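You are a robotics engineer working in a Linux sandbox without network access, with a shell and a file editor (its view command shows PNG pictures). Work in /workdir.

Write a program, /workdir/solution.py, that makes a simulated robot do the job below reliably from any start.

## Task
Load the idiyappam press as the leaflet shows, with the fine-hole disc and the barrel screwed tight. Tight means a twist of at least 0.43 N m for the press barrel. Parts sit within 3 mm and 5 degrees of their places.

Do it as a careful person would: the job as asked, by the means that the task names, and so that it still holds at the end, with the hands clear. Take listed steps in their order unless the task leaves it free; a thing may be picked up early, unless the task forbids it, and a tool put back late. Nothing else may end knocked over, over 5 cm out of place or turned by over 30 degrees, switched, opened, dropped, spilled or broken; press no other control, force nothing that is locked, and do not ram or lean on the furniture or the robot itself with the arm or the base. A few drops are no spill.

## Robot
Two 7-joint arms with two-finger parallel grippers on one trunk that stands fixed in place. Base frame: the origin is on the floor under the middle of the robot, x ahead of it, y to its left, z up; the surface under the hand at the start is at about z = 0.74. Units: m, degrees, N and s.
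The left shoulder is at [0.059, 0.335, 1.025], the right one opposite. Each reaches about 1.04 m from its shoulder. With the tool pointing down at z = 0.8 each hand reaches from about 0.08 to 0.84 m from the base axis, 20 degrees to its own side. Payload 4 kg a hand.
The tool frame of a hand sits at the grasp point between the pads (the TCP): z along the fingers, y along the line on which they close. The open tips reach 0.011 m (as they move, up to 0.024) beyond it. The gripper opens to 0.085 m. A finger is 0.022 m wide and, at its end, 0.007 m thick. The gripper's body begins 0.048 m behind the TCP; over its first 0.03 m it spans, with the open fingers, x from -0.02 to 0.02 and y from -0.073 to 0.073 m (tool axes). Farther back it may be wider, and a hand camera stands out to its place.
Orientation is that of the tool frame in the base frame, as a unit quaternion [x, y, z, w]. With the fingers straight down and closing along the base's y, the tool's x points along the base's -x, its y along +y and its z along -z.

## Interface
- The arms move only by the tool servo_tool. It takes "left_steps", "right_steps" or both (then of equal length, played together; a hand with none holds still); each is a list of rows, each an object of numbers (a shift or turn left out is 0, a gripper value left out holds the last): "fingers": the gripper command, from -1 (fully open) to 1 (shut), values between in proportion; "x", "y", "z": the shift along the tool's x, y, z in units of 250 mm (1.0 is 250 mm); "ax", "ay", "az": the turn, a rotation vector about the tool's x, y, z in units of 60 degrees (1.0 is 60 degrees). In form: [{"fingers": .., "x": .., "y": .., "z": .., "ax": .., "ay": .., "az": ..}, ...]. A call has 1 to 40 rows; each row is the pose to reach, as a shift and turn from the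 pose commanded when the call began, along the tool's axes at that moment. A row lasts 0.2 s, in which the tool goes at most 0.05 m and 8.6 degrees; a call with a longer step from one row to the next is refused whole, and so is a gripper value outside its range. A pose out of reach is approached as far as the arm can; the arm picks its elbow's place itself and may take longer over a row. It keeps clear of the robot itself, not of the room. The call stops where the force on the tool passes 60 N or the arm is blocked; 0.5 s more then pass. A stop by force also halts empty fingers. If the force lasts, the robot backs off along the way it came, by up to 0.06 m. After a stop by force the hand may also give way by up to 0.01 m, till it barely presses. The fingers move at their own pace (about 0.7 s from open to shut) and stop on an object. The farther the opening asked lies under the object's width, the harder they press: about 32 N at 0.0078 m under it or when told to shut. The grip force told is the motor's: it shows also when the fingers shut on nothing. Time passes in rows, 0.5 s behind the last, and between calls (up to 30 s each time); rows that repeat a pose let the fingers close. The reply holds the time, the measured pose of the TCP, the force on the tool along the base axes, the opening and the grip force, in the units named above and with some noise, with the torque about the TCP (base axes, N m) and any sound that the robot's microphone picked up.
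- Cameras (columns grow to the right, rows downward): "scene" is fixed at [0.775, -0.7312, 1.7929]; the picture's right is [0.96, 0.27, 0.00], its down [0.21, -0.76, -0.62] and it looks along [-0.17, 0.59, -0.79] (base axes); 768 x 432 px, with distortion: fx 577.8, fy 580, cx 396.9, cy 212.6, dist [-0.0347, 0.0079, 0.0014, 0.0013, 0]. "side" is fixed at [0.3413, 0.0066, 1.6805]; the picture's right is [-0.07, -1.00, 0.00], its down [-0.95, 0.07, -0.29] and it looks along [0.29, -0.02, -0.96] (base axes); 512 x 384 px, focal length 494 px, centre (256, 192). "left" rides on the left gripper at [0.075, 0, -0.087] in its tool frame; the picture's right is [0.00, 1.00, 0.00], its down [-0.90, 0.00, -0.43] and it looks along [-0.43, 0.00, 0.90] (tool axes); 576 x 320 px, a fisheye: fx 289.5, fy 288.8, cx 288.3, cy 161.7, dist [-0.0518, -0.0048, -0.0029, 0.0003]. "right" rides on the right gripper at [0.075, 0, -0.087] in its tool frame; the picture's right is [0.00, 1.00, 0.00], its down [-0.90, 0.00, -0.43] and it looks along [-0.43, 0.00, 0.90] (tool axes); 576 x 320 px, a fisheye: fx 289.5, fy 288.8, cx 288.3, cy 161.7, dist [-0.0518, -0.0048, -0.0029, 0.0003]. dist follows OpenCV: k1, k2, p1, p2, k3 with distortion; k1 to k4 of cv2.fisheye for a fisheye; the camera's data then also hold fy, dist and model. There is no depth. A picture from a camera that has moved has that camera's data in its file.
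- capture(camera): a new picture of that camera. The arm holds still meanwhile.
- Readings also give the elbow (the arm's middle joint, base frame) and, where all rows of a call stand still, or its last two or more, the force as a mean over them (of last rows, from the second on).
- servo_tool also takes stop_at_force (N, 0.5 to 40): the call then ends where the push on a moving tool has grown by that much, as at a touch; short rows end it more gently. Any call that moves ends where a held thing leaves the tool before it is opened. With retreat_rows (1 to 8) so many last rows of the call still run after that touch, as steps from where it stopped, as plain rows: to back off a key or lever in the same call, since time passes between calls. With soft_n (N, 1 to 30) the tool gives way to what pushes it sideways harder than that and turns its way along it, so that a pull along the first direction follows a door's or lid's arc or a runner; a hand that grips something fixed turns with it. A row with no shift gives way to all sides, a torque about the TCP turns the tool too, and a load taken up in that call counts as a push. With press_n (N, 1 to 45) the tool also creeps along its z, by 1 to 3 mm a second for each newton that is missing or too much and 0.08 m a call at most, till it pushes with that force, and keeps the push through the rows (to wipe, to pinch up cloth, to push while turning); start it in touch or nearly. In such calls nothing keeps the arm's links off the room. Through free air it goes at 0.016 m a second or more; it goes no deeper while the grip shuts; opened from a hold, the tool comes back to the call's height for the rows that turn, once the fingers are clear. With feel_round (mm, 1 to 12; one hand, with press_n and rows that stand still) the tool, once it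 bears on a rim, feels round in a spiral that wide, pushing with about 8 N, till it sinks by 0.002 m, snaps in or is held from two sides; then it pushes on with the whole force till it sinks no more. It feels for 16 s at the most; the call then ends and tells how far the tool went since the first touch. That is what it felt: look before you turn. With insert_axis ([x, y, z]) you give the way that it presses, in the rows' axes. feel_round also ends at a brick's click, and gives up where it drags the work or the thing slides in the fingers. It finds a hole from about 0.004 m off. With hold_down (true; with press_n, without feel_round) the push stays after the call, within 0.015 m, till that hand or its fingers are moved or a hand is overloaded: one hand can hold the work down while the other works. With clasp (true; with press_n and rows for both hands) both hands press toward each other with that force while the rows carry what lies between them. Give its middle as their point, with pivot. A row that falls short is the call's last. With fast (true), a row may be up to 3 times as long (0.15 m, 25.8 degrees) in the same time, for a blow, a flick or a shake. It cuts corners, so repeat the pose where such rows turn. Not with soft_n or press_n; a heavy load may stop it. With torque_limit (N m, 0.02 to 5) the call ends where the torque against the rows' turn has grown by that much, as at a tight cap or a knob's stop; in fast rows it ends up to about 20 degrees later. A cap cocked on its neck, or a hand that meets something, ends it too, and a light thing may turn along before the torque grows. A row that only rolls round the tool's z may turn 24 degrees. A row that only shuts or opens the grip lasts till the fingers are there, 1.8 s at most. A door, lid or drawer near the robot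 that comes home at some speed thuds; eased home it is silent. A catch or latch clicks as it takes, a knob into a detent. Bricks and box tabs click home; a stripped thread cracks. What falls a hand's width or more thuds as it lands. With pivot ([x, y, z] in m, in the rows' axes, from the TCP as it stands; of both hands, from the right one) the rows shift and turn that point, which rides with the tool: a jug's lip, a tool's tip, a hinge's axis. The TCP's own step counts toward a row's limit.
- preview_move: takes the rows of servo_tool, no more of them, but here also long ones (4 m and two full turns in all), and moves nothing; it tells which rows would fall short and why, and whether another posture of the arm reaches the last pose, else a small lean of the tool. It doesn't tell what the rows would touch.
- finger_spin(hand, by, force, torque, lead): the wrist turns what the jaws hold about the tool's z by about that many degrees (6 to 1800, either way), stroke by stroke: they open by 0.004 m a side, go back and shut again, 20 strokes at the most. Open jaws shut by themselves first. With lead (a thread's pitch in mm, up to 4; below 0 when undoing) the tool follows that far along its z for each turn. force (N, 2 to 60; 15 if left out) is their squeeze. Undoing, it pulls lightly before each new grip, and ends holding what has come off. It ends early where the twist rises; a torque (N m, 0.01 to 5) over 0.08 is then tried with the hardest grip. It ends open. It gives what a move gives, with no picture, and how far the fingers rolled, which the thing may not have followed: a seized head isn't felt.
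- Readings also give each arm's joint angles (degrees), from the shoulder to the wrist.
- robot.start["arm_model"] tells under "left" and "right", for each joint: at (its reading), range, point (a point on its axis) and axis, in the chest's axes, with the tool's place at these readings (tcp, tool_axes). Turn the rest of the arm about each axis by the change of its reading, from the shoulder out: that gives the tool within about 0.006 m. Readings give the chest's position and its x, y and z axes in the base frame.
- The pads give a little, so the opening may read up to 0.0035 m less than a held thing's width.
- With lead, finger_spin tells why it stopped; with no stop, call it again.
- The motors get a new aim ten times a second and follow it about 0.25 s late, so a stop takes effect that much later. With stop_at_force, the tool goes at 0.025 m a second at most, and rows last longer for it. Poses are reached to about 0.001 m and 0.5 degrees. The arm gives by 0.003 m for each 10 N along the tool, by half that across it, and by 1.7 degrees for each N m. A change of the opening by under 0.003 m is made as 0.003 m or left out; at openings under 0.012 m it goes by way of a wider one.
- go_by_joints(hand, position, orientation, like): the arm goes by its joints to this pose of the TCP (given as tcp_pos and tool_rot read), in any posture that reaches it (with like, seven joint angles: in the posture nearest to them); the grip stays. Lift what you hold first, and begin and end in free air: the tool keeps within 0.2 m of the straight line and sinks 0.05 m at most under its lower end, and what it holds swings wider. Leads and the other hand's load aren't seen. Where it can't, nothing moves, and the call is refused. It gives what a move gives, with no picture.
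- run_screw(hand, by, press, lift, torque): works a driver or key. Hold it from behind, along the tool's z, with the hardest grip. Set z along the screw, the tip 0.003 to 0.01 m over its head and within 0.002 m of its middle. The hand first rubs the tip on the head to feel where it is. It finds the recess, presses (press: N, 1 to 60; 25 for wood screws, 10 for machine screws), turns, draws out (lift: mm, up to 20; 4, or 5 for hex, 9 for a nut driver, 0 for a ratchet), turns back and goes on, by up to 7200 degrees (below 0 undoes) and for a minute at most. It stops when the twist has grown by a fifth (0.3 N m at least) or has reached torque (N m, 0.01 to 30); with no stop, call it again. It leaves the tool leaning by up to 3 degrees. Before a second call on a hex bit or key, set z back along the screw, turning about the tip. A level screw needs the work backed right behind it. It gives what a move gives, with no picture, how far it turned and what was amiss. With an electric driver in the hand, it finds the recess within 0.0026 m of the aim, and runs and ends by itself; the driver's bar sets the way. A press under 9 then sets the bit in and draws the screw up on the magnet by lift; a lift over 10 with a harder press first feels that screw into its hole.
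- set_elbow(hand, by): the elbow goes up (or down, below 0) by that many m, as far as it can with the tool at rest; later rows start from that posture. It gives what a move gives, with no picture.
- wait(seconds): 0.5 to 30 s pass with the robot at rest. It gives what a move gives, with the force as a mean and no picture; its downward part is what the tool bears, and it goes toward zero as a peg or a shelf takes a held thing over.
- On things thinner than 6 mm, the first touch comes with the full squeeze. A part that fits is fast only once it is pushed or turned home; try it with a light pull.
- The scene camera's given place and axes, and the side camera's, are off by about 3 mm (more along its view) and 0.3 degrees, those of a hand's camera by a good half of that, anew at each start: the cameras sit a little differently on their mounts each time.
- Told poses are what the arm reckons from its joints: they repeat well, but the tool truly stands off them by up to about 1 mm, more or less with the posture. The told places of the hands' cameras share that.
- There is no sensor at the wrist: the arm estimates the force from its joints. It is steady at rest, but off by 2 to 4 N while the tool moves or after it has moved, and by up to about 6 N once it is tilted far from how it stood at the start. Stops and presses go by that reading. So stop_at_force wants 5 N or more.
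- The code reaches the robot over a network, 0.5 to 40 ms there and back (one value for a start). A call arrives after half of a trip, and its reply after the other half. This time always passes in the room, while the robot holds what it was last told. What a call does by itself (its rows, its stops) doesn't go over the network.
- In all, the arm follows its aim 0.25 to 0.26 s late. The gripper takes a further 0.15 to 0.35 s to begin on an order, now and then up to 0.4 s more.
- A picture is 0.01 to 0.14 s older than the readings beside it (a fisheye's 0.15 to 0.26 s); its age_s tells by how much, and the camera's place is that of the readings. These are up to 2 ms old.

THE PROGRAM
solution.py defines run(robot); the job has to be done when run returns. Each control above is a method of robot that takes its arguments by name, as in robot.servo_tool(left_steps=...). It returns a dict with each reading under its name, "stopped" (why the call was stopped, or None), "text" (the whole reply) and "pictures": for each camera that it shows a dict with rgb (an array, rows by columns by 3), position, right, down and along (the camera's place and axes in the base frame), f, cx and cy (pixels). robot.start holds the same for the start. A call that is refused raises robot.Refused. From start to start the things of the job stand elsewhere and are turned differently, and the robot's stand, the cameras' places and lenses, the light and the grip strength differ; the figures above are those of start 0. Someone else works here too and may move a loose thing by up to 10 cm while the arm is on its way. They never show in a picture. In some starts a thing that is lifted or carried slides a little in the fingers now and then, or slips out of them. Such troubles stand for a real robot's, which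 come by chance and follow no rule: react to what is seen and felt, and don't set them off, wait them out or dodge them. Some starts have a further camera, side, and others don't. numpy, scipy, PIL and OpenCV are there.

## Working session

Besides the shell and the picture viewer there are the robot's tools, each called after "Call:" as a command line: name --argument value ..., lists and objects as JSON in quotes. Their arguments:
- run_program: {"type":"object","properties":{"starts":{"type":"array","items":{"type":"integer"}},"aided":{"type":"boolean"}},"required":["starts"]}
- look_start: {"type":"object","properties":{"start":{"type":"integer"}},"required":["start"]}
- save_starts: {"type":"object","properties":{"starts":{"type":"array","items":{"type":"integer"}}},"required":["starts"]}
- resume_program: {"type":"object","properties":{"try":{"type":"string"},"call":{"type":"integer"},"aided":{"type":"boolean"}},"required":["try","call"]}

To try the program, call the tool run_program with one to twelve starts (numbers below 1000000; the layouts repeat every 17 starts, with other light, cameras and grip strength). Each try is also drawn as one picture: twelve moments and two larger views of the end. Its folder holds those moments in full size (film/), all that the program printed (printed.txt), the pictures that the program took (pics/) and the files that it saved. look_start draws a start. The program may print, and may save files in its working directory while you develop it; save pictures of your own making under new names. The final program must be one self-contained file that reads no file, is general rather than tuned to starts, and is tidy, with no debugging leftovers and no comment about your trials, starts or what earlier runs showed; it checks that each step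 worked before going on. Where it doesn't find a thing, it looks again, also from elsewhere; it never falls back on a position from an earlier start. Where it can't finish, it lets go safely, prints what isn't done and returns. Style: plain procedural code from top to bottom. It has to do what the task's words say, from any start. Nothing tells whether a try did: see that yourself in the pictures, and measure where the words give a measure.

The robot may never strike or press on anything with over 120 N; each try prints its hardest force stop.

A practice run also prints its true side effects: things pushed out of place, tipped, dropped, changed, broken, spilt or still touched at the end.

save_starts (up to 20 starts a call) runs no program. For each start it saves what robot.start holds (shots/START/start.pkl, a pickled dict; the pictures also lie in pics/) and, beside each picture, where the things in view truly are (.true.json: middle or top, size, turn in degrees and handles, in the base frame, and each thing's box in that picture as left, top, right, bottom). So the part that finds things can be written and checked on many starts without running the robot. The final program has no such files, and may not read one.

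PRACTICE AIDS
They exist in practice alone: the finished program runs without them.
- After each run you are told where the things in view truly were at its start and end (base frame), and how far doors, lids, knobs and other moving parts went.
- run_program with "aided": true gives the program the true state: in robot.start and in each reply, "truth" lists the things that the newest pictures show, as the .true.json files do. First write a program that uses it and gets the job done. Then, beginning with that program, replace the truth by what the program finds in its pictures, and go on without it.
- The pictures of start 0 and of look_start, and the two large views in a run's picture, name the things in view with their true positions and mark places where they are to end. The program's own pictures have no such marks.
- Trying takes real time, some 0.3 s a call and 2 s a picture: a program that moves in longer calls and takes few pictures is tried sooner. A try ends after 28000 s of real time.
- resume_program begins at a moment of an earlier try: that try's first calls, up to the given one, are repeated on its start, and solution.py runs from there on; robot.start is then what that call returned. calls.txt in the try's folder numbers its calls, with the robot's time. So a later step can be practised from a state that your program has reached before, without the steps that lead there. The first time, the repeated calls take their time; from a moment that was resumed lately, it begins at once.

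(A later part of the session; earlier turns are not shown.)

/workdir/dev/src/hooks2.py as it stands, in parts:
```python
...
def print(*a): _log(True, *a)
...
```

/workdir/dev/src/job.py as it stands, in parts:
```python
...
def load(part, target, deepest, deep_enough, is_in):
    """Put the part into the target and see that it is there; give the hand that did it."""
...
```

Call:
run_program --starts '[1080,1081,1082,1083,1084,1085,1086,1087,1088,1089,1090,1091]' --aided true

```text
start 1080: the program ran to its end; ended at 595 s after 428 calls; force stops 0; side effects: none; picture: runs/071_start1080/film.png
truly, at the start (base frame, m): press ring middle [0.652, 0.046, 0.751], turned -77.0 degrees; fine-hole disc middle [0.607, 0.253, 0.757], turned -86.0 degrees; dough roll middle [0.612, -0.149, 0.77], turned -101.0 degrees; press plunger middle [0.702, -0.208, 0.795], turned -101.0 degrees; press barrel middle [0.712, 0.261, 0.791], turned -86.0 degrees; star disc middle [0.602, 0.323, 0.757], turned -86.0 degrees; slot disc middle [0.613, 0.184, 0.757], turned -86.0 degrees; blue tray middle [0.662, 0.257, 0.748], turned -86.0 degrees; green tray middle [0.658, -0.199, 0.745], turned -101.0 degrees
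truly, at the end (base frame, m): press ring middle [0.46, 0.0, 0.751], turned -21.0 degrees; fine-hole disc middle [0.461, 0.0, 0.745], turned -6.0 degrees; dough roll middle [0.46, 0.0, 0.772], turned -100.0 degrees; press plunger middle [0.46, 0.001, 0.849], turned -51.0 degrees; press barrel middle [0.46, 0.0, 0.794], turned -52.0 degrees; star disc middle [0.603, 0.323, 0.757], turned -86.0 degrees; slot disc middle [0.613, 0.184, 0.757], turned -86.0 degrees; blue tray middle [0.663, 0.257, 0.748], turned -86.0 degrees; green tray middle [0.658, -0.199, 0.745], turned -101.0 degrees
!37 l shift_held<carry<set_ring stopped in row 5 (left hand): the held thing left the tool; the comman []
LOST 8 ring gap 0.0456 {'centre': [0.607, 0.036, 0.751], 'tilt': 0}
  37.0 call 26 put_down left ring from set_ring
!53 l shift_held<carry<set_ring stopped in row 5 (left hand): the held thing left the tool; the comman []
LOST 13 ring gap 0.0444 {'centre': [0.607, 0.038, 0.751], 'tilt': 0}
  52.8 call 42 put_down left ring from set_ring
 125.9 call 104 hunt left disc from find<pick<load<load_disc
 354.5 call 263 hunt left press from grip_barrel<run_down<screw_barrel
TWIST 1.0
The barrel is tight, at a twist of 1.00 N m.
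The press is loaded.
END 595 s, 428 calls, 108 pictures

start 1081: the program ran to its end; ended at 528 s after 389 calls; force stops 0; side effects: none; picture: runs/071_start1081/film.png
truly, at the start (base frame, m): press ring middle [0.696, -0.036, 0.751], turned -84.0 degrees; fine-hole disc middle [0.658, 0.185, 0.757], turned -83.0 degrees; dough roll middle [0.668, -0.196, 0.77], turned -91.0 degrees; press plunger middle [0.767, -0.237, 0.795], turned -91.0 degrees; press barrel middle [0.762, 0.198, 0.791], turned -83.0 degrees; star disc middle [0.649, 0.254, 0.757], turned -83.0 degrees; slot disc middle [0.666, 0.115, 0.757], turned -83.0 degrees; blue tray middle [0.712, 0.192, 0.748], turned -83.0 degrees; green tray middle [0.722, -0.236, 0.745], turned -91.0 degrees
truly, at the end (base frame, m): press ring middle [0.459, -0.002, 0.751], turned 144.0 degrees; fine-hole disc middle [0.459, -0.002, 0.745], turned 166.0 degrees; dough roll middle [0.458, -0.003, 0.772], turned -93.0 degrees; press plunger middle [0.46, -0.001, 0.849], turned -52.0 degrees; press barrel middle [0.459, -0.002, 0.794], turned 127.0 degrees; star disc middle [0.649, 0.254, 0.757], turned -83.0 degrees; slot disc middle [0.666, 0.115, 0.757], turned -83.0 degrees; green tray middle [0.722, -0.236, 0.745], turned -91.0 degrees; blue tray middle [0.712, 0.192, 0.748], turned -83.0 degrees
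TWIST 0.9
The barrel is tight, at a twist of 0.90 N m.
The press is loaded.
END 528 s, 389 calls, 101 pictures

start 1082: the program ran to its end; ended at 528 s after 390 calls; force stops 0; side effects: none; picture: runs/071_start1082/film.png
truly, at the start (base frame, m): press ring middle [0.661, -0.079, 0.751], turned -104.0 degrees; fine-hole disc middle [0.6, 0.117, 0.757], turned -77.0 degrees; dough roll middle [0.607, -0.247, 0.77], turned -89.0 degrees; press plunger middle [0.708, -0.285, 0.795], turned -89.0 degrees; press barrel middle [0.702, 0.141, 0.791], turned -77.0 degrees; star disc middle [0.584, 0.185, 0.757], turned -77.0 degrees; blue tray middle [0.653, 0.129, 0.748], turned -77.0 degrees; slot disc middle [0.616, 0.049, 0.757], turned -77.0 degrees; green tray middle [0.663, -0.286, 0.745], turned -89.0 degrees
truly, at the end (base frame, m): press ring middle [0.452, 0.002, 0.751], turned 114.0 degrees; fine-hole disc middle [0.452, 0.002, 0.745], turned 160.0 degrees; dough roll middle [0.452, 0.002, 0.772], turned -94.0 degrees; press plunger middle [0.452, 0.001, 0.849], turned -61.0 degrees; press barrel middle [0.452, 0.002, 0.794], turned 118.0 degrees; star disc middle [0.584, 0.185, 0.757], turned -77.0 degrees; green tray middle [0.663, -0.286, 0.745], turned -89.0 degrees; blue tray middle [0.653, 0.129, 0.748], turned -77.0 degrees; slot disc middle [0.615, 0.049, 0.757], turned -77.0 degrees
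!93 l shift_held<carry<bring_over<insert stopped in row 3 (left hand): the held thing left the tool; the comman []
LOST 26 disc gap 0.0432 {'centre': [0.597, 0.119, 0.757], 'tilt': 0}
  92.8 call 78 put_down left disc from load<load_disc
  95.9 call 80 hunt left disc from load<load_disc
TWIST 1.02
The barrel is tight, at a twist of 1.02 N m.
The press is loaded.
END 528 s, 390 calls, 97 pictures

start 1083: the program ran to its end; ended at 531 s after 392 calls; force stops 0; side effects: none; picture: runs/071_start1083/film.png
truly, at the start (base frame, m): press ring middle [0.665, -0.065, 0.751], turned -92.0 degrees; fine-hole disc middle [0.602, 0.174, 0.757], turned -103.0 degrees; dough roll middle [0.582, -0.245, 0.77], turned -74.0 degrees; press plunger middle [0.689, -0.255, 0.795], turned -74.0 degrees; press barrel middle [0.705, 0.151, 0.791], turned -103.0 degrees; slot disc middle [0.587, 0.106, 0.757], turned -103.0 degrees; green tray middle [0.646, -0.268, 0.745], turned -74.0 degrees; star disc middle [0.618, 0.243, 0.757], turned -103.0 degrees; blue tray middle [0.656, 0.162, 0.748], turned -103.0 degrees
truly, at the end (base frame, m): press ring middle [0.445, -0.002, 0.751], turned 137.0 degrees; fine-hole disc middle [0.446, -0.003, 0.745], turned 166.0 degrees; dough roll middle [0.446, -0.001, 0.772], turned -76.0 degrees; press plunger middle [0.445, -0.003, 0.849], turned -51.0 degrees; press barrel middle [0.445, -0.002, 0.794], turned 128.0 degrees; star disc middle [0.618, 0.243, 0.757], turned -103.0 degrees; green tray middle [0.646, -0.268, 0.745], turned -74.0 degrees; slot disc middle [0.587, 0.106, 0.757], turned -103.0 degrees; blue tray middle [0.656, 0.162, 0.748], turned -103.0 degrees
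TWIST 0.97
The barrel is tight, at a twist of 0.97 N m.
HELD 79 plunger False [ 0.6873 -0.2539  0.7967] err [-0.7  1.1 -1.3] foot err [-0.9  1.3] yaw err -0.4 tilt 0.3/0 m 0.87 off [-0.3 -0.1 52.8]
 458.3 call 334 put_down right plunger from load<load_plunger
 466.3 call 339 hunt right plunger from load<load_plunger
The press is loaded.
END 530 s, 392 calls, 100 pictures

start 1084: the program ran to its end; ended at 563 s after 406 calls; force stops 0; side effects: none; picture: runs/071_start1084/film.png
truly, at the start (base frame, m): press ring middle [0.633, -0.03, 0.751], turned -75.0 degrees; fine-hole disc middle [0.604, 0.21, 0.757], turned -94.0 degrees; dough roll middle [0.607, -0.187, 0.77], turned -99.0 degrees; press plunger middle [0.699, -0.243, 0.795], turned -99.0 degrees; press barrel middle [0.709, 0.201, 0.791], turned -94.0 degrees; star disc middle [0.61, 0.279, 0.757], turned -94.0 degrees; slot disc middle [0.599, 0.14, 0.757], turned -94.0 degrees; blue tray middle [0.659, 0.205, 0.748], turned -94.0 degrees; green tray middle [0.655, -0.235, 0.745], turned -99.0 degrees
truly, at the end (base frame, m): press ring middle [0.474, -0.006, 0.751], turned 156.0 degrees; fine-hole disc middle [0.473, -0.006, 0.745], turned 165.0 degrees; dough roll middle [0.473, -0.005, 0.772], turned -97.0 degrees; press plunger middle [0.474, -0.005, 0.849], turned -51.0 degrees; press barrel middle [0.474, -0.006, 0.794], turned 128.0 degrees; star disc middle [0.61, 0.279, 0.757], turned -95.0 degrees; slot disc middle [0.599, 0.14, 0.757], turned -95.0 degrees; green tray middle [0.655, -0.235, 0.745], turned -99.0 degrees; blue tray middle [0.659, 0.205, 0.748], turned -95.0 degrees
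HELD 41 barrel False [0.6835 0.128  0.7912] err [ 0.5  0.  -0.8] foot err [0.7 0.2] yaw err 0.2 tilt 0.3/0 m 0.96 off [-1.3 -0.6 50.6]
 152.5 call 126 put_down left barrel from load<load_barrel
 172.5 call 142 hunt left barrel from load<load_barrel
TWIST 0.96
The barrel is tight, at a twist of 0.96 N m.
The press is loaded.
END 563 s, 406 calls, 105 pictures

start 1085: the program ran to its end; ended at 522 s after 380 calls; force stops 0; side effects: none; picture: runs/071_start1085/film.png
truly, at the start (base frame, m): press ring middle [0.694, 0.087, 0.751], turned -105.0 degrees; fine-hole disc middle [0.645, 0.326, 0.757], turned -97.0 degrees; dough roll middle [0.65, -0.096, 0.77], turned -81.0 degrees; press plunger middle [0.756, -0.12, 0.795], turned -81.0 degrees; press barrel middle [0.749, 0.313, 0.791], turned -97.0 degrees; slot disc middle [0.636, 0.257, 0.757], turned -97.0 degrees; green tray middle [0.711, -0.127, 0.745], turned -81.0 degrees; star disc middle [0.654, 0.395, 0.757], turned -97.0 degrees; blue tray middle [0.7, 0.319, 0.748], turned -97.0 degrees
truly, at the end (base frame, m): press ring middle [0.469, -0.016, 0.751], turned 133.0 degrees; fine-hole disc middle [0.469, -0.016, 0.745], turned 164.0 degrees; dough roll middle [0.469, -0.014, 0.772], turned -75.0 degrees; press plunger middle [0.468, -0.015, 0.849], turned -53.0 degrees; press barrel middle [0.469, -0.016, 0.794], turned 126.0 degrees; slot disc middle [0.636, 0.257, 0.757], turned -97.0 degrees; star disc middle [0.654, 0.395, 0.757], turned -97.0 degrees; blue tray middle [0.7, 0.319, 0.748], turned -97.0 degrees; green tray middle [0.711, -0.127, 0.745], turned -81.0 degrees
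TWIST 0.87
The barrel is tight, at a twist of 0.87 N m.
The press is loaded.
END 522 s, 380 calls, 95 pictures

start 1086: the program ran to its end; ended at 730 s after 530 calls; force stops 0; side effects: none; picture: runs/071_start1086/film.png
truly, at the start (base frame, m): press ring middle [0.684, 0.081, 0.751], turned -100.0 degrees; fine-hole disc middle [0.645, 0.326, 0.757], turned -95.0 degrees; dough roll middle [0.642, -0.075, 0.77], turned -87.0 degrees; press plunger middle [0.744, -0.11, 0.795], turned -87.0 degrees; press barrel middle [0.749, 0.317, 0.791], turned -95.0 degrees; slot disc middle [0.639, 0.257, 0.757], turned -95.0 degrees; star disc middle [0.651, 0.396, 0.757], turned -95.0 degrees; blue tray middle [0.699, 0.322, 0.748], turned -95.0 degrees; green tray middle [0.699, -0.112, 0.745], turned -87.0 degrees
truly, at the end (base frame, m): press ring middle [0.467, 0.003, 0.751], turned -47.0 degrees; fine-hole disc middle [0.466, 0.003, 0.745], turned -12.0 degrees; dough roll middle [0.468, 0.004, 0.772], turned -90.0 degrees; press plunger middle [0.467, 0.003, 0.849], turned -50.0 degrees; press barrel middle [0.467, 0.003, 0.794], turned -49.0 degrees; slot disc middle [0.639, 0.257, 0.757], turned -95.0 degrees; star disc middle [0.651, 0.396, 0.757], turned -95.0 degrees; blue tray middle [0.7, 0.322, 0.748], turned -95.0 degrees; green tray middle [0.699, -0.112, 0.745], turned -87.0 degrees
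!42 l shift_held<carry<set_ring stopped in row 4 (left hand): the held thing left the tool; the comman []
LOST 10 ring gap 0.0 {'centre': [0.574, 0.041, 0.751], 'tilt': 0}
  41.6 call 30 put_down left ring from set_ring
  98.9 call 80 hunt left ring from find<calibrate<calibrate<check_cameras
TWIST 0.89
The barrel is tight, at a twist of 0.89 N m.
HELD 106 plunger False [ 0.6094 -0.0505  0.8079] err [-1.6 -2.5 -0.1] foot err [-1.9 -2.4] yaw err -1.0 tilt 0.4/1 m 0.89 off [ 0.7 -1.4 46.7]
 600.5 call 428 put_down right plunger from load<load_plunger
 619.1 call 443 hunt right plunger from load<load_plunger
 672.7 call 489 hunt right press from bring_over<insert<load<load_plunger
The press is loaded.
END 730 s, 530 calls, 146 pictures

start 1087: the program ran to its end; ended at 608 s after 414 calls; force stops 0; side effects: none; picture: runs/071_start1087/film.png
truly, at the start (base frame, m): press ring middle [0.568, 0.011, 0.751], turned -83.0 degrees; fine-hole disc middle [0.552, 0.23, 0.757], turned -87.0 degrees; dough roll middle [0.564, -0.14, 0.77], turned -93.0 degrees; press plunger middle [0.661, -0.186, 0.795], turned -93.0 degrees; press barrel middle [0.657, 0.236, 0.791], turned -87.0 degrees; slot disc middle [0.556, 0.16, 0.757], turned -87.0 degrees; star disc middle [0.549, 0.3, 0.757], turned -87.0 degrees; blue tray middle [0.607, 0.233, 0.748], turned -87.0 degrees; green tray middle [0.617, -0.183, 0.745], turned -93.0 degrees; leaflet middle [0.854, 0.028, 0.873], turned -92.0 degrees
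truly, at the end (base frame, m): press ring middle [0.466, 0.003, 0.751], turned 155.0 degrees; fine-hole disc middle [0.466, 0.002, 0.745], turned 178.0 degrees; dough roll middle [0.466, 0.003, 0.772], turned -93.0 degrees; press plunger middle [0.466, 0.003, 0.849], turned -46.0 degrees; press barrel middle [0.466, 0.003, 0.794], turned 133.0 degrees; star disc middle [0.549, 0.3, 0.757], turned -87.0 degrees; slot disc middle [0.556, 0.16, 0.757], turned -87.0 degrees; blue tray middle [0.607, 0.233, 0.748], turned -87.0 degrees; green tray middle [0.617, -0.183, 0.745], turned -93.0 degrees
TWIST 0.63
TWIST 0.87
The barrel is tight, at a twist of 0.87 N m.
The press is loaded.
END 608 s, 414 calls, 88 pictures

start 1088: the program ran to its end; ended at 522 s after 382 calls; force stops 0; side effects: none; picture: runs/071_start1088/film.png
truly, at the start (base frame, m): press ring middle [0.661, 0.002, 0.751], turned -84.0 degrees; fine-hole disc middle [0.603, 0.219, 0.757], turned -95.0 degrees; dough roll middle [0.621, -0.192, 0.77], turned -91.0 degrees; press plunger middle [0.72, -0.233, 0.795], turned -91.0 degrees; press barrel middle [0.707, 0.21, 0.791], turned -95.0 degrees; slot disc middle [0.597, 0.149, 0.757], turned -95.0 degrees; star disc middle [0.609, 0.289, 0.757], turned -95.0 degrees; blue tray middle [0.658, 0.214, 0.748], turned -95.0 degrees; green tray middle [0.675, -0.233, 0.745], turned -91.0 degrees
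truly, at the end (base frame, m): press ring middle [0.448, -0.003, 0.751], turned 136.0 degrees; fine-hole disc middle [0.449, -0.003, 0.745], turned 166.0 degrees; dough roll middle [0.45, -0.001, 0.772], turned -95.0 degrees; press plunger middle [0.448, -0.003, 0.849], turned -54.0 degrees; press barrel middle [0.448, -0.003, 0.794], turned 125.0 degrees; star disc middle [0.609, 0.289, 0.757], turned -95.0 degrees; slot disc middle [0.597, 0.149, 0.757], turned -95.0 degrees; blue tray middle [0.657, 0.214, 0.748], turned -95.0 degrees; green tray middle [0.672, -0.227, 0.745], turned -90.0 degrees
  28.6 call 18 hunt left ring from pick<set_ring
TWIST 0.9
The barrel is tight, at a twist of 0.91 N m.
The press is loaded.
END 522 s, 382 calls, 96 pictures

start 1089: the program ran to its end; ended at 511 s after 372 calls; force stops 0; side effects: none; picture: runs/071_start1089/film.png
truly, at the start (base frame, m): press ring middle [0.598, -0.039, 0.751], turned -112.0 degrees; fine-hole disc middle [0.551, 0.213, 0.757], turned -95.0 degrees; dough roll middle [0.561, -0.189, 0.77], turned -102.0 degrees; press plunger middle [0.65, -0.248, 0.795], turned -102.0 degrees; press barrel middle [0.656, 0.203, 0.791], turned -95.0 degrees; slot disc middle [0.545, 0.143, 0.757], turned -95.0 degrees; blue tray middle [0.606, 0.208, 0.748], turned -95.0 degrees; star disc middle [0.557, 0.282, 0.757], turned -95.0 degrees; green tray middle [0.606, -0.239, 0.745], turned -102.0 degrees; leaflet middle [0.856, -0.051, 0.873], turned -91.0 degrees
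truly, at the end (base frame, m): press ring middle [0.464, 0.003, 0.751], turned 107.0 degrees; fine-hole disc middle [0.465, 0.003, 0.745], turned 160.0 degrees; dough roll middle [0.464, 0.003, 0.772], turned -101.0 degrees; press plunger middle [0.464, 0.002, 0.849], turned -61.0 degrees; press barrel middle [0.464, 0.003, 0.794], turned 118.0 degrees; star disc middle [0.557, 0.282, 0.757], turned -95.0 degrees; slot disc middle [0.545, 0.143, 0.757], turned -95.0 degrees; green tray middle [0.606, -0.239, 0.745], turned -102.0 degrees; blue tray middle [0.606, 0.208, 0.748], turned -95.0 degrees
TWIST 0.73
The barrel is tight, at a twist of 0.73 N m.
The press is loaded.
END 511 s, 372 calls, 89 pictures

start 1090: the program ran to its end; ended at 785 s after 562 calls; force stops 0; side effects: none; picture: runs/071_start1090/film.png
truly, at the start (base frame, m): press ring middle [0.597, 0.052, 0.751], turned -105.0 degrees; fine-hole disc middle [0.566, 0.242, 0.757], turned -91.0 degrees; dough roll middle [0.559, -0.142, 0.77], turned -92.0 degrees; press plunger middle [0.657, -0.186, 0.795], turned -92.0 degrees; press barrel middle [0.671, 0.24, 0.791], turned -91.0 degrees; star disc middle [0.567, 0.312, 0.757], turned -91.0 degrees; slot disc middle [0.564, 0.172, 0.757], turned -91.0 degrees; blue tray middle [0.621, 0.241, 0.748], turned -91.0 degrees; green tray middle [0.612, -0.184, 0.745], turned -92.0 degrees
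truly, at the end (base frame, m): press ring middle [0.458, -0.013, 0.751], turned 126.0 degrees; fine-hole disc middle [0.458, -0.013, 0.745], turned -100.0 degrees; dough roll middle [0.457, -0.012, 0.772], turned -92.0 degrees; press plunger middle [0.458, -0.013, 0.849], turned -51.0 degrees; press barrel middle [0.458, -0.013, 0.794], turned 129.0 degrees; star disc middle [0.567, 0.312, 0.757], turned -91.0 degrees; slot disc middle [0.564, 0.172, 0.757], turned -91.0 degrees; blue tray middle [0.621, 0.241, 0.748], turned -91.0 degrees; green tray middle [0.612, -0.184, 0.745], turned -92.0 degrees
 296.2 call 213 hunt left disc from load<load_disc
 314.5 call 230 pinch_up_disc left from close_on<pick<load<load_disc
!325 l shift_held<carry<bring_over<insert stopped in row 5 (left hand): the held thing left the tool; the comman []
LOST 43 disc gap 0.0444 {'centre': [0.435, 0.088, 0.741], 'tilt': 0}
 324.8 call 238 put_down left disc from load<load_disc
 327.7 call 240 hunt left disc from load<load_disc
 345.4 call 257 pinch_up_disc left from close_on<pick<load<load_disc
TWIST 0.96
The barrel is tight, at a twist of 0.96 N m.
The press is loaded.
END 785 s, 562 calls, 115 pictures

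start 1091: the program ran to its end; ended at 517 s after 371 calls; force stops 0; side effects: none; picture: runs/071_start1091/film.png
truly, at the start (base frame, m): press ring middle [0.652, -0.071, 0.751], turned -88.0 degrees; fine-hole disc middle [0.593, 0.16, 0.757], turned -88.0 degrees; dough roll middle [0.603, -0.259, 0.77], turned -95.0 degrees; press plunger middle [0.699, -0.308, 0.795], turned -95.0 degrees; press barrel middle [0.698, 0.163, 0.791], turned -88.0 degrees; star disc middle [0.59, 0.23, 0.757], turned -88.0 degrees; slot disc middle [0.595, 0.09, 0.757], turned -88.0 degrees; blue tray middle [0.648, 0.162, 0.748], turned -88.0 degrees; green tray middle [0.654, -0.304, 0.745], turned -95.0 degrees
truly, at the end (base frame, m): press ring middle [0.462, -0.001, 0.751], turned 138.0 degrees; fine-hole disc middle [0.462, -0.001, 0.745], turned 157.0 degrees; dough roll middle [0.463, 0.001, 0.772], turned -91.0 degrees; press plunger middle [0.462, -0.001, 0.849], turned -55.0 degrees; press barrel middle [0.462, -0.001, 0.794], turned 123.0 degrees; star disc middle [0.59, 0.23, 0.757], turned -88.0 degrees; green tray middle [0.654, -0.304, 0.745], turned -95.0 degrees; blue tray middle [0.648, 0.162, 0.748], turned -88.0 degrees; slot disc middle [0.595, 0.09, 0.757], turned -88.0 degrees
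TWIST 0.88
The barrel is tight, at a twist of 0.89 N m.
The press is loaded.
END 517 s, 371 calls, 94 pictures
```

```bash
cp /workdir/dev/final_069.py /workdir/solution.py
```

```text
(no output)
```

```bash
cd /workdir/runs; echo 1090; awk '{t=$1+0} (t>108 && t<297) || (/^(SEEN|UNSEEN|HELD|LOWERED)/ && f) {print; f=1} t>=297 {f=0}' 071_start1090/full.txt | grep -v -E "travel<|^PIC" | cut -c1-150 | head -90
```

```text
1090
   108.5 L shift_held<bring_over<insert<load [0.4593 0.0568 0.7933] [80.  0.  0.] err [ 0.3 -0.   0.4] [-0.2 -0.  -0.2] gap 0.0484 14.0 F [1.3, 0.5, -
HELD 33 disc True [0.4596 0.0567 0.7744] err [-0.4 -0.3 -1.6] foot err [-0.4 -0.3] yaw err -0.0 tilt 0.1/1 m 1.00 off [ 0.1 -0.1 19.3]
SEEN 33 ring 0.012 [0.4508 0.0017 0.751 ] err [-0.2 -1.3  0. ] foot err [-0.2 -1.3] yaw err -0.0 tilt 0.0/0 m 1.00 bring_over<insert<load<load_disc
   110.5 L bring_over<insert<load<load_disc [0.4507 0.0018 0.7933] [80.  0.  0.] err [-0.  -0.9 -0.1] [-0.2 -0.  -0.2] gap 0.0484 14.6 F [0.8, -0.2, -
   111.5 L insert<load<load_disc [0.4507 0.0018 0.7933] [80.  0.  0.] err [ 0.1 -0.8  0.1] [-0.2 -0.  -0.2] gap 0.0484 14.2 F [0.8, 0.0, -0.9] Mz 0.11
   115.0 L touch_down<lower<lower<insert [0.4507 0.0018 0.7803] [80.  0.  0.] err [ 0.3 -0.4  3.1] [-0.2 -0.  -0.2] gap 0.0484 14.2 F [-1.4, -1.9, -1.
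   116.6 L touch_down<lower<lower<insert [0.4507 0.0018 0.7803] [80.  0.  0.] err [ 0.2 -0.3  3.1] [-0.2 -0.  -0.2] gap 0.0484 14.6 F [-1.5, -1.6, -1.
LOWERED disc 0.7631
   117.5 L load<load_disc [0.4509 0.0015 0.7844] [79.8 -0.  -0.2] err [ 0.  -0.2 -0.1] [0. 0. 0.] gap 0.0484 14.3 F [-1.3, -2.0, -2.2] Mz 0.08 E [0.28
   119.0 L fingers<release<load<load_disc [0.4509 0.0015 0.7844] [79.8 -0.  -0.2] err [ 0.  -0.2  0. ] [0. 0. 0.] gap 0.0577 0.1 F [-1.1, -2.2, -1.9] 
   120.5 L release<load<load_disc [0.4509 0.0015 0.8294] [79.8 -0.  -0.2] err [ 0.  -0.2  0.1] [0. 0. 0.] gap 0.0577 0.0 F [0.6, -0.2, -1.8] Mz 0.0 E 
SEEN 34 ring 0.015 [0.4518 0.0028 0.751 ] err [-0.2 -0.2  0. ] foot err [-0.2 -0.2] yaw err -0.0 tilt 0.0/0 m 1.00 disc_is_in<load<load_disc
   126.2 L touch_down<height_in_ring<disc_is_in<load [0.4518 0.0028 0.7723] [80.  0.  0.] err [-0.2  0.2 10.8] [0.3 0.2 0.1] gap 0.0 19.2 F [-0.5, -2.
   127.3 L touch_down<height_in_ring<disc_is_in<load [0.4518 0.0028 0.7723] [80.  0.  0.] err [ 0.8 -0.1 10.4] [-0.1 -0.3 -0.1] gap 0.0 18.8 F [-0.9, 
   128.5 L height_in_ring<disc_is_in<load<load_disc [0.4518 0.0028 0.7993] [80.  0.  0.] err [-0.7  0.3 -0.2] [-0.2  0.1  0.1] gap 0.0 19.5 F [-0.4, -
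   131.5 L touch_down<height_in_ring<disc_is_in<load [0.4578 0.0028 0.7723] [80.  0.  0.] err [-0.4  0.1 12.4] [-0.2  0.1  0.1] gap 0.0 19.8 F [-1.1, 
   132.6 L touch_down<height_in_ring<disc_is_in<load [0.4578 0.0028 0.7723] [80.  0.  0.] err [-0.4 -0.  12.2] [-0.2  0.2 -0. ] gap 0.0 19.3 F [-1.0, 
   133.7 L height_in_ring<disc_is_in<load<load_disc [0.4578 0.0028 0.7993] [80.  0.  0.] err [-0.4 -0.1 -0.3] [ 0.3  0.2 -0. ] gap 0.0 18.9 F [-1.4, -
   137.1 L touch_down<height_in_ring<disc_is_in<load [0.4488 0.008  0.7723] [80.  0.  0.] err [ 0.  -0.2  7.7] [ 0.3  0.2 -0. ] gap 0.0 19.2 F [1.4, -
   138.1 L touch_down<height_in_ring<disc_is_in<load [0.4488 0.008  0.7723] [80.  0.  0.] err [ 0.1 -0.3  7.6] [ 0.3  0.2 -0. ] gap 0.0 18.5 F [1.6, 0
   139.2 L height_in_ring<disc_is_in<load<load_disc [0.4488 0.008  0.7993] [80.  0.  0.] err [-0.5  0.7 -0.8] [-0.2 -0.3 -0.2] gap 0.0 18.9 F [-0.5, 1
   142.4 L touch_down<height_in_ring<disc_is_in<load [ 0.4488 -0.0024  0.7723] [80.  0.  0.] err [-0.3  0.5 10.5] [-0.2 -0.3 -0.2] gap 0.0 19.4 F [-0.
   143.5 L touch_down<height_in_ring<disc_is_in<load [ 0.4488 -0.0024  0.7723] [80.  0.  0.] err [-0.3  0.1 10.1] [-0.2 -0.   0.4] gap 0.0 19.0 F [-0.
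   144.6 L height_in_ring<disc_is_in<load<load_disc [ 0.4488 -0.0024  0.7993] [80.  0.  0.] err [-0.3 -0.1 -0.3] [ 0.   0.1 -0.2] gap 0.0 19.3 F [-0.5
   150.5 L pull_out_disc<disc_is_in<load<load_disc [ 0.4652 -0.0059  0.787 ] [57.1  0.   0. ] err [-0.4  0.7 -0.6] [ 0.3 -0.1 -0.3] gap 0.0299 0.0 F [
   152.0 L pull_out_disc<disc_is_in<load<load_disc [ 0.4568 -0.0004  0.787 ] [57.1  0.   0. ] err [-0.4 -0.1 -0.1] [ 0.3  0.1 -0.4] gap 0.0299 0.3 F [
   153.7 L pull_out_disc<disc_is_in<load<load_disc [0.4492 0.0044 0.7958] [57.1  0.   0. ] err [-0.5  0.3 -0.6] [ 0.2 -0.1 -0.3] gap 0.0299 0.1 F [1.2
   155.4 L pull_out_disc<disc_is_in<load<load_disc [0.4392 0.011  0.8028] [57.1  0.   0. ] err [-0.4  0.2 -0.2] [ 0.2 -0.1 -0.3] gap 0.0299 0.1 F [1.5
   156.7 L pull_out_disc<disc_is_in<load<load_disc [0.4392 0.011  0.7968] [57.1  0.   0. ] err [-0.3  0.2 -0.6] [ 0.3 -0.1 -0.3] gap 0.0299 0.1 F [0.7
   158.4 L fingers<pull_out_disc<disc_is_in<load [0.4392 0.011  0.7968] [57.1  0.   0. ] err [-0.3  0.2 -0.5] [ 0.3 -0.1 -0.3] gap 0.0 21.0 F [0.5, -2
   160.1 L pull_out_disc<disc_is_in<load<load_disc [0.4392 0.011  0.8318] [57.1  0.   0. ] err [-0.2  0.  -0.3] [ 0.2 -0.1 -0.3] gap 0.0 20.8 F [0.5, 
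   164.0 L pull_out_disc<disc_is_in<load<load_disc [0.4518 0.0628 0.8318] [180.   0.   0.] err [-0.6 -0.2 -0.5] [ 0.1 -0.2 -0.5] gap 0.0 20.9 F [1.4, 
   167.1 L touch_down<pull_out_disc<disc_is_in<load [0.4518 0.0628 0.7978] [180.   0.   0.] err [-0.6 -0.2 -0.7] [ 0.  -0.2 -0.3] gap 0.0 20.9 F [-0.6
   168.7 L fingers<pull_out_disc<disc_is_in<load [0.4518 0.0628 0.7978] [180.   0.   0.] err [-0.6 -0.2 -0.7] [ 0.  -0.2 -0.3] gap 0.02 0.1 F [-0.7, -
   170.9 L pull_out_disc<disc_is_in<load<load_disc [0.4518 0.1078 0.8018] [180.   0.   0.] err [-0.6  0.2 -0.6] [ 0.1 -0.2 -0.5] gap 0.02 0.0 F [-0.8,
SEEN 35 ring 0.015 [0.4466 0.0046 0.751 ] err [-0.4 -0.4  0. ] foot err [-0.4 -0.4] yaw err -0.0 tilt 0.0/0 m 1.00 disc_is_in<load<load_disc
   180.9 L touch_down<height_in_ring<disc_is_in<load [0.4466 0.0046 0.7723] [80.  0.  0.] err [-0.2 -0.2 10.7] [ 0.3  0.1 -0.2] gap 0.0 21.8 F [0.8, -
   181.9 L touch_down<height_in_ring<disc_is_in<load [0.4466 0.0046 0.7723] [80.  0.  0.] err [-0.3  0.2 10.5] [ 0.   0.3 -0.4] gap 0.0 21.0 F [2.5, -
   183.1 L height_in_ring<disc_is_in<load<load_disc [0.4466 0.0046 0.7993] [80.  0.  0.] err [-0.6  0.6 -0.6] [ 0.  -0.2  0. ] gap 0.0 21.0 F [-0.1, 0
   186.1 L touch_down<height_in_ring<disc_is_in<load [0.4526 0.0046 0.7723] [80.  0.  0.] err [-0.1  0.1 12.5] [ 0.  -0.2  0. ] gap 0.0 21.0 F [-1.1, 
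   187.2 L touch_down<height_in_ring<disc_is_in<load [0.4526 0.0046 0.7723] [80.  0.  0.] err [ 0.1 -0.  12.2] [ 0.  -0.2  0. ] gap 0.0 21.1 F [-2.0, 
   188.3 L height_in_ring<disc_is_in<load<load_disc [0.4526 0.0046 0.7993] [80.  0.  0.] err [-0.3  0.2 -0.2] [ 0.  -0.2  0. ] gap 0.0 21.8 F [0.1, -1
   191.7 L touch_down<height_in_ring<disc_is_in<load [0.4436 0.0098 0.7723] [80.  0.  0.] err [-0.3  0.4  7.5] [ 0.  -0.2  0. ] gap 0.0 20.4 F [1.2, 1
   192.9 L touch_down<height_in_ring<disc_is_in<load [0.4436 0.0098 0.7723] [80.  0.  0.] err [-0.3  0.4  7.4] [ 0.  -0.2  0. ] gap 0.0 21.6 F [0.2, 1
   194.0 L height_in_ring<disc_is_in<load<load_disc [0.4436 0.0098 0.7993] [80.  0.  0.] err [-0.3  0.1 -0.3] [0. 0. 0.] gap 0.0 21.0 F [0.8, -0.2, -1
   197.2 L touch_down<height_in_ring<disc_is_in<load [ 0.4436 -0.0006  0.7723] [80.  0.  0.] err [-0.6  0.1 10.6] [ 0.  -0.2  0. ] gap 0.0 21.4 F [-1.
   198.3 L touch_down<height_in_ring<disc_is_in<load [ 0.4436 -0.0006  0.7723] [80.  0.  0.] err [-0.5 -0.  10.4] [ 0.  -0.2  0. ] gap 0.0 21.2 F [-1.
   199.4 L height_in_ring<disc_is_in<load<load_disc [ 0.4436 -0.0006  0.7993] [80.  0.  0.] err [ 0.4  0.1 -0.2] [0.  0.4 0.3] gap 0.0 20.6 F [0.2, -0
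   205.4 L pull_out_disc<disc_is_in<load<load_disc [ 0.4591 -0.0053  0.787 ] [51.8  0.   0. ] err [ 0.1 -0.  -0.4] [0.  0.5 0.1] gap 0.0299 0.0 F [1.8
   206.9 L pull_out_disc<disc_is_in<load<load_disc [0.4513 0.0009 0.787 ] [51.8  0.   0. ] err [ 0.6 -0.  -0. ] [0.  0.6 0. ] gap 0.0299 0.4 F [1.0, -
   208.6 L pull_out_disc<disc_is_in<load<load_disc [0.4442 0.0065 0.7958] [51.8  0.   0. ] err [ 0.5  0.3 -0. ] [0.  0.5 0.1] gap 0.0299 0.1 F [-1.1, 
   210.3 L pull_out_disc<disc_is_in<load<load_disc [0.4348 0.0139 0.8028] [51.8  0.   0. ] err [ 0.5 -0.6 -0.4] [0.  0.6 0. ] gap 0.0299 0.2 F [1.7, 0
   211.7 L pull_out_disc<disc_is_in<load<load_disc [0.4348 0.0139 0.7968] [51.8  0.   0. ] err [ 0.3 -0.3 -0.7] [0.  0.5 0.1] gap 0.0299 0.1 F [-0.5, 
   213.4 L fingers<pull_out_disc<disc_is_in<load [0.4348 0.0139 0.7968] [51.8  0.   0. ] err [ 0.3 -0.3 -0.7] [0.  0.5 0.1] gap 0.0 21.6 F [-0.6, -0.3
   215.1 L pull_out_disc<disc_is_in<load<load_disc [0.4348 0.0139 0.8318] [51.8  0.   0. ] err [ 0.2 -0.2 -0.7] [0.  0.5 0.1] gap 0.0 20.5 F [-1.1, 0.
   219.2 L pull_out_disc<disc_is_in<load<load_disc [0.4466 0.0646 0.8318] [180.   0.   0.] err [-0.1 -0.5 -0.5] [-0.2  0.3  0.1] gap 0.0 20.9 F [-0.2,
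   222.3 L touch_down<pull_out_disc<disc_is_in<load [0.4466 0.0646 0.7978] [180.   0.   0.] err [ 0.3 -0.4 -0.2] [-0.2  0.3  0.1] gap 0.0 21.1 F [0.5,
   223.8 L fingers<pull_out_disc<disc_is_in<load [0.4466 0.0646 0.7978] [180.   0.   0.] err [ 0.3 -0.4 -0.2] [-0.2  0.3  0.1] gap 0.02 0.0 F [0.3, -1
   226.1 L pull_out_disc<disc_is_in<load<load_disc [0.4466 0.1096 0.8018] [180.   0.   0.] err [ 0.3  0.4 -0.1] [-0.2  0.3  0.1] gap 0.02 0.1 F [1.4, 
SEEN 36 ring 0.015 [0.4426 0.0075 0.751 ] err [-0.4 -0.5  0. ] foot err [-0.4 -0.5] yaw err -0.0 tilt 0.0/0 m 1.00 disc_is_in<load<load_disc
   237.0 L touch_down<height_in_ring<disc_is_in<load [0.4426 0.0075 0.7723] [80.  0.  0.] err [ 0.4 -0.3 10.4] [-0.3 -0.  -0.2] gap 0.0 21.1 F [-0.8, 
   238.1 L touch_down<height_in_ring<disc_is_in<load [0.4426 0.0075 0.7723] [80.  0.  0.] err [ 0.7 -0.6 10.2] [ 0.  -0.  -0.2] gap 0.0 20.9 F [-0.7, 
   239.2 L height_in_ring<disc_is_in<load<load_disc [0.4426 0.0075 0.7993] [80.  0.  0.] err [-0.3  0.2 -0.6] [-0.1 -0.3  0.4] gap 0.0 20.9 F [2.3, 0.
   242.3 L touch_down<height_in_ring<disc_is_in<load [0.4486 0.0075 0.7723] [80.  0.  0.] err [-0.5 -0.2 12. ] [-0.1 -0.3  0.4] gap 0.0 21.1 F [-1.0, 
   243.3 L touch_down<height_in_ring<disc_is_in<load [0.4486 0.0075 0.7723] [80.  0.  0.] err [-0.5 -0.2 11.8] [-0.1 -0.1  0.2] gap 0.0 20.6 F [0.2, -
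   244.4 L height_in_ring<disc_is_in<load<load_disc [0.4486 0.0075 0.7993] [80.  0.  0.] err [ 0.6  0.9 -0. ] [ 0.   0.1 -0.2] gap 0.0 21.0 F [-0.6, -
   247.8 L touch_down<height_in_ring<disc_is_in<load [0.4396 0.0127 0.7723] [80.  0.  0.] err [0.5 0.3 7.3] [-0.1  0.1 -0.2] gap 0.0 21.0 F [0.7, 0.5,
   248.9 L touch_down<height_in_ring<disc_is_in<load [0.4396 0.0127 0.7723] [80.  0.  0.] err [0.5 0.2 7.2] [-0.1  0.1 -0.2] gap 0.0 21.0 F [0.7, 0.7,
   250.0 L height_in_ring<disc_is_in<load<load_disc [0.4396 0.0127 0.7993] [80.  0.  0.] err [-1.1  0.7 -0.8] [0.3 0.1 0.2] gap 0.0 20.3 F [-0.4, 0.1,
   253.2 L touch_down<height_in_ring<disc_is_in<load [0.4396 0.0023 0.7723] [80.  0.  0.] err [-0.3  0.4 10.1] [0.3 0.1 0.2] gap 0.0 20.8 F [-1.1, -0.
   254.4 L touch_down<height_in_ring<disc_is_in<load [0.4396 0.0023 0.7723] [80.  0.  0.] err [-0.1  0.3  9.9] [0.3 0.1 0.2] gap 0.0 21.2 F [-0.6, -0.
   255.5 L height_in_ring<disc_is_in<load<load_disc [0.4396 0.0023 0.7993] [80.  0.  0.] err [-0.3  0.2 -0.2] [-0.1 -0.1 -0.1] gap 0.0 20.6 F [1.4, -1
   261.5 L pull_out_disc<disc_is_in<load<load_disc [ 0.4556 -0.0018  0.787 ] [54.3  0.   0. ] err [-0.5  0.1 -0.7] [-0.  -0.1 -0.1] gap 0.0299 0.0 F [
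   263.0 L pull_out_disc<disc_is_in<load<load_disc [0.4475 0.004  0.787 ] [54.3  0.   0. ] err [-0.4  0.  -0.8] [-0.  -0.  -0.2] gap 0.0299 0.4 F [1.6
   264.7 L pull_out_disc<disc_is_in<load<load_disc [0.4402 0.0092 0.7958] [54.3  0.   0. ] err [ 0.  -0.   0.1] [-0.  -0.  -0.2] gap 0.0299 0.4 F [1.9
   266.4 L pull_out_disc<disc_is_in<load<load_disc [0.4304 0.0163 0.8028] [54.3  0.   0. ] err [-0.2 -0.2 -0.2] [-0.  -0.1 -0.1] gap 0.0299 0.1 F [0.8
   267.7 L pull_out_disc<disc_is_in<load<load_disc [0.4304 0.0163 0.7968] [54.3  0.   0. ] err [-0.1  0.  -0.9] [-0.  -0.1 -0.1] gap 0.0299 0.1 F [0.1
   269.4 L fingers<pull_out_disc<disc_is_in<load [0.4304 0.0163 0.7968] [54.3  0.   0. ] err [-0.1 -0.2 -0. ] [-0.  -0.1 -0.1] gap 0.0023 19.9 F [0.9,
   271.1 L pull_out_disc<disc_is_in<load<load_disc [0.4304 0.0163 0.8318] [54.3  0.   0. ] err [-0.  -0.7 -0.7] [-0.  -0.1 -0.1] gap 0.0023 20.9 F [0.
   275.1 L pull_out_disc<disc_is_in<load<load_disc [0.4426 0.0675 0.8318] [180.   0.   0.] err [-0.  -0.6 -0.5] [-0.2 -0.  -0.1] gap 0.0023 20.3 F [0.
   278.2 L touch_down<pull_out_disc<disc_is_in<load [0.4426 0.0675 0.7978] [180.   0.   0.] err [ 0.6 -0.3  1.5] [-0.2 -0.  -0.1] gap 0.0023 20.3 F [-
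   279.1 L touch_down<pull_out_disc<disc_is_in<load [0.4426 0.0675 0.7978] [180.   0.   0.] err [ 0.6 -0.4  1.5] [-0.2 -0.1 -0.1] gap 0.0023 21.0 F [-
   280.6 L fingers<pull_out_disc<disc_is_in<load [0.4426 0.0675 0.7978] [180.   0.   0.] err [ 0.3 -0.2  0.4] [-0.2 -0.  -0.1] gap 0.02 0.1 F [1.2, -0
   282.9 L pull_out_disc<disc_is_in<load<load_disc [0.4426 0.1125 0.8018] [180.   0.   0.] err [-0.2 -0.1  0.2] [-0.2 -0.  -0.1] gap 0.02 0.0 F [-0.4,
SEEN 37 ring 0.015 [0.4328 0.0139 0.751 ] err [-0.2 -1.1  0. ] foot err [-0.2 -1.1] yaw err -0.0 tilt 0.0/0 m 1.00 disc_is_in<load<load_disc
   294.9 L touch_down<height_in_ring<disc_is_in<load [0.4328 0.0139 0.7723] [80.  0.  0.] err [-0.4 -0.5 -0. ] [-0.1 -0.1 -0.1] gap 0.0 21.8 F [-1.3, 
   296.2 L height_in_ring<disc_is_in<load<load_disc [0.4328 0.0139 0.7993] [80.  0.  0.] err [-0.5 -0.1  0.2] [-0.1 -0.  -0.2] gap 0.0 21.4 F [1.5, -0
 296.2 call 213 hunt left disc from load<load_disc
```

```bash
cd /workdir/runs; for r in 1080 1086; do echo $r; grep -E "^(UNSEEN|SEEN) [0-9]+ (press|ring)" 071_start$r/full.txt | grep -B1 -A2 UNSEEN | cut -c1-190; done; python - <<'EOF'
import pickle
D=pickle.load(open('/workdir/runs/071_start1088/data.pkl','rb'))
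last=None
for i,d in enumerate(D):
    t=d['truth'].get('green tray')
    if t and t['centre']!=last:
        print(i,d['clock'],d['tag'],t['centre'],t['yaw'], d['truth'].get('ring',{}).get('centre')); last=t['centre']
EOF
```

```text
1080
SEEN 74 press 0.015 [0.4531 0.0033 0.8005] err [0.1 1.3 5.5] foot err [0.1 1.3] yaw err -0.2 tilt 0.0/0 m 0.72 grip_barrel<run_down<screw_barrel
UNSEEN 75 press 0.015 [ 0.4528 -0.0013  0.8005] err [-0.2 -3.3  6.5] foot err [-0.2 -3.3] yaw err -1.0 tilt 0.0/0 m 0.31 grip_barrel<run_down<screw_barrel
SEEN 77 press 0.14 [0.4527 0.0004 0.79  ] err [-0.3 -1.6 -4. ] foot err [-0.3 -1.6] yaw err -0.0 tilt 0.0/0 m 0.89 hunt<grip_barrel<run_down<screw_barrel
SEEN 78 press 0.015 [0.4534 0.0034 0.8005] err [0.4 1.4 6.5] foot err [0.4 1.4] yaw err -0.0 tilt 0.0/0 m 0.68 grip_barrel<run_down<screw_barrel
1086
SEEN 21 ring 0.015 [0.449  0.0004 0.7495] err [ 1.   1.4 -1.5] foot err [1.  1.4] yaw err -0.0 tilt 0.0/0 m 0.95 find<calibrate<calibrate<check_cameras
UNSEEN 26 ring 0.015 [0.4483 0.0009 0.751 ] err [-79.7 -46.1   0. ] foot err [-79.7 -46.1] yaw err -0.0 tilt 0.0/0 m -0.00 find<calibrate<calibrate<check_cameras
SEEN 28 ring 0.14 [0.5319 0.0472 0.7447] err [ 3.9  0.2 -6.3] foot err [3.9 0.2] yaw err -0.0 tilt 0.0/0 m 1.00 hunt<find<calibrate<calibrate
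SEEN 29 ring 0.015 [0.5275 0.0466 0.746 ] err [-0.5 -0.4 -5. ] foot err [-0.5 -0.4] yaw err -0.0 tilt 0.0/0 m 0.95 find<calibrate<calibrate<check_cameras
--
SEEN 96 press 0.015 [0.466  0.0005 0.7939] err [-1.  -2.5 -0.1] foot err [-1.  -2.5] yaw err -0.1 tilt 0.0/0 m 0.91 find<dough_is_in<dough_is_in<load
UNSEEN 132 press 0.012 [0.466  0.0005 0.7935] err [-1.  -2.5 -0.5] foot err [-1.  -2.5] yaw err -0.1 tilt 0.0/0 m 0.61 bring_over<insert<load<load_plunger
UNSEEN 132 press 0.07 [0.466  0.0005 0.7935] err [-1.  -2.5 -0.5] foot err [-1.  -2.5] yaw err -0.1 tilt 0.0/0 m 0.61 bring_over<insert<load<load_plunger
UNSEEN 134 press 0.14 [0.466  0.0005 0.7935] err [-1.  -2.5 -0.5] foot err [-1.  -2.5] yaw err -0.1 tilt 0.0/0 m 0.61 hunt<bring_over<insert<load
SEEN 135 press 0.2 [0.4662 0.0008 0.7967] err [-0.8 -2.2  2.7] foot err [-0.8 -2.2] yaw err -0.0 tilt 0.0/0 m 0.73 hunt<bring_over<insert<load
SEEN 143 press 0.012 [0.4661 0.0026 0.7935] err [-0.9 -0.4 -0.5] foot err [-0.9 -0.4] yaw err -0.1 tilt 0.0/0 m 0.78 bring_over<insert<load<load_plunger
0 3.6 survey [0.675, -0.233, 0.745] -91.0 [0.661, 0.002, 0.751]
10 43.7 still_held<still_held<take_hold<pick [0.672, -0.227, 0.745] -90.0 [0.666, -0.08, 0.751]
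```

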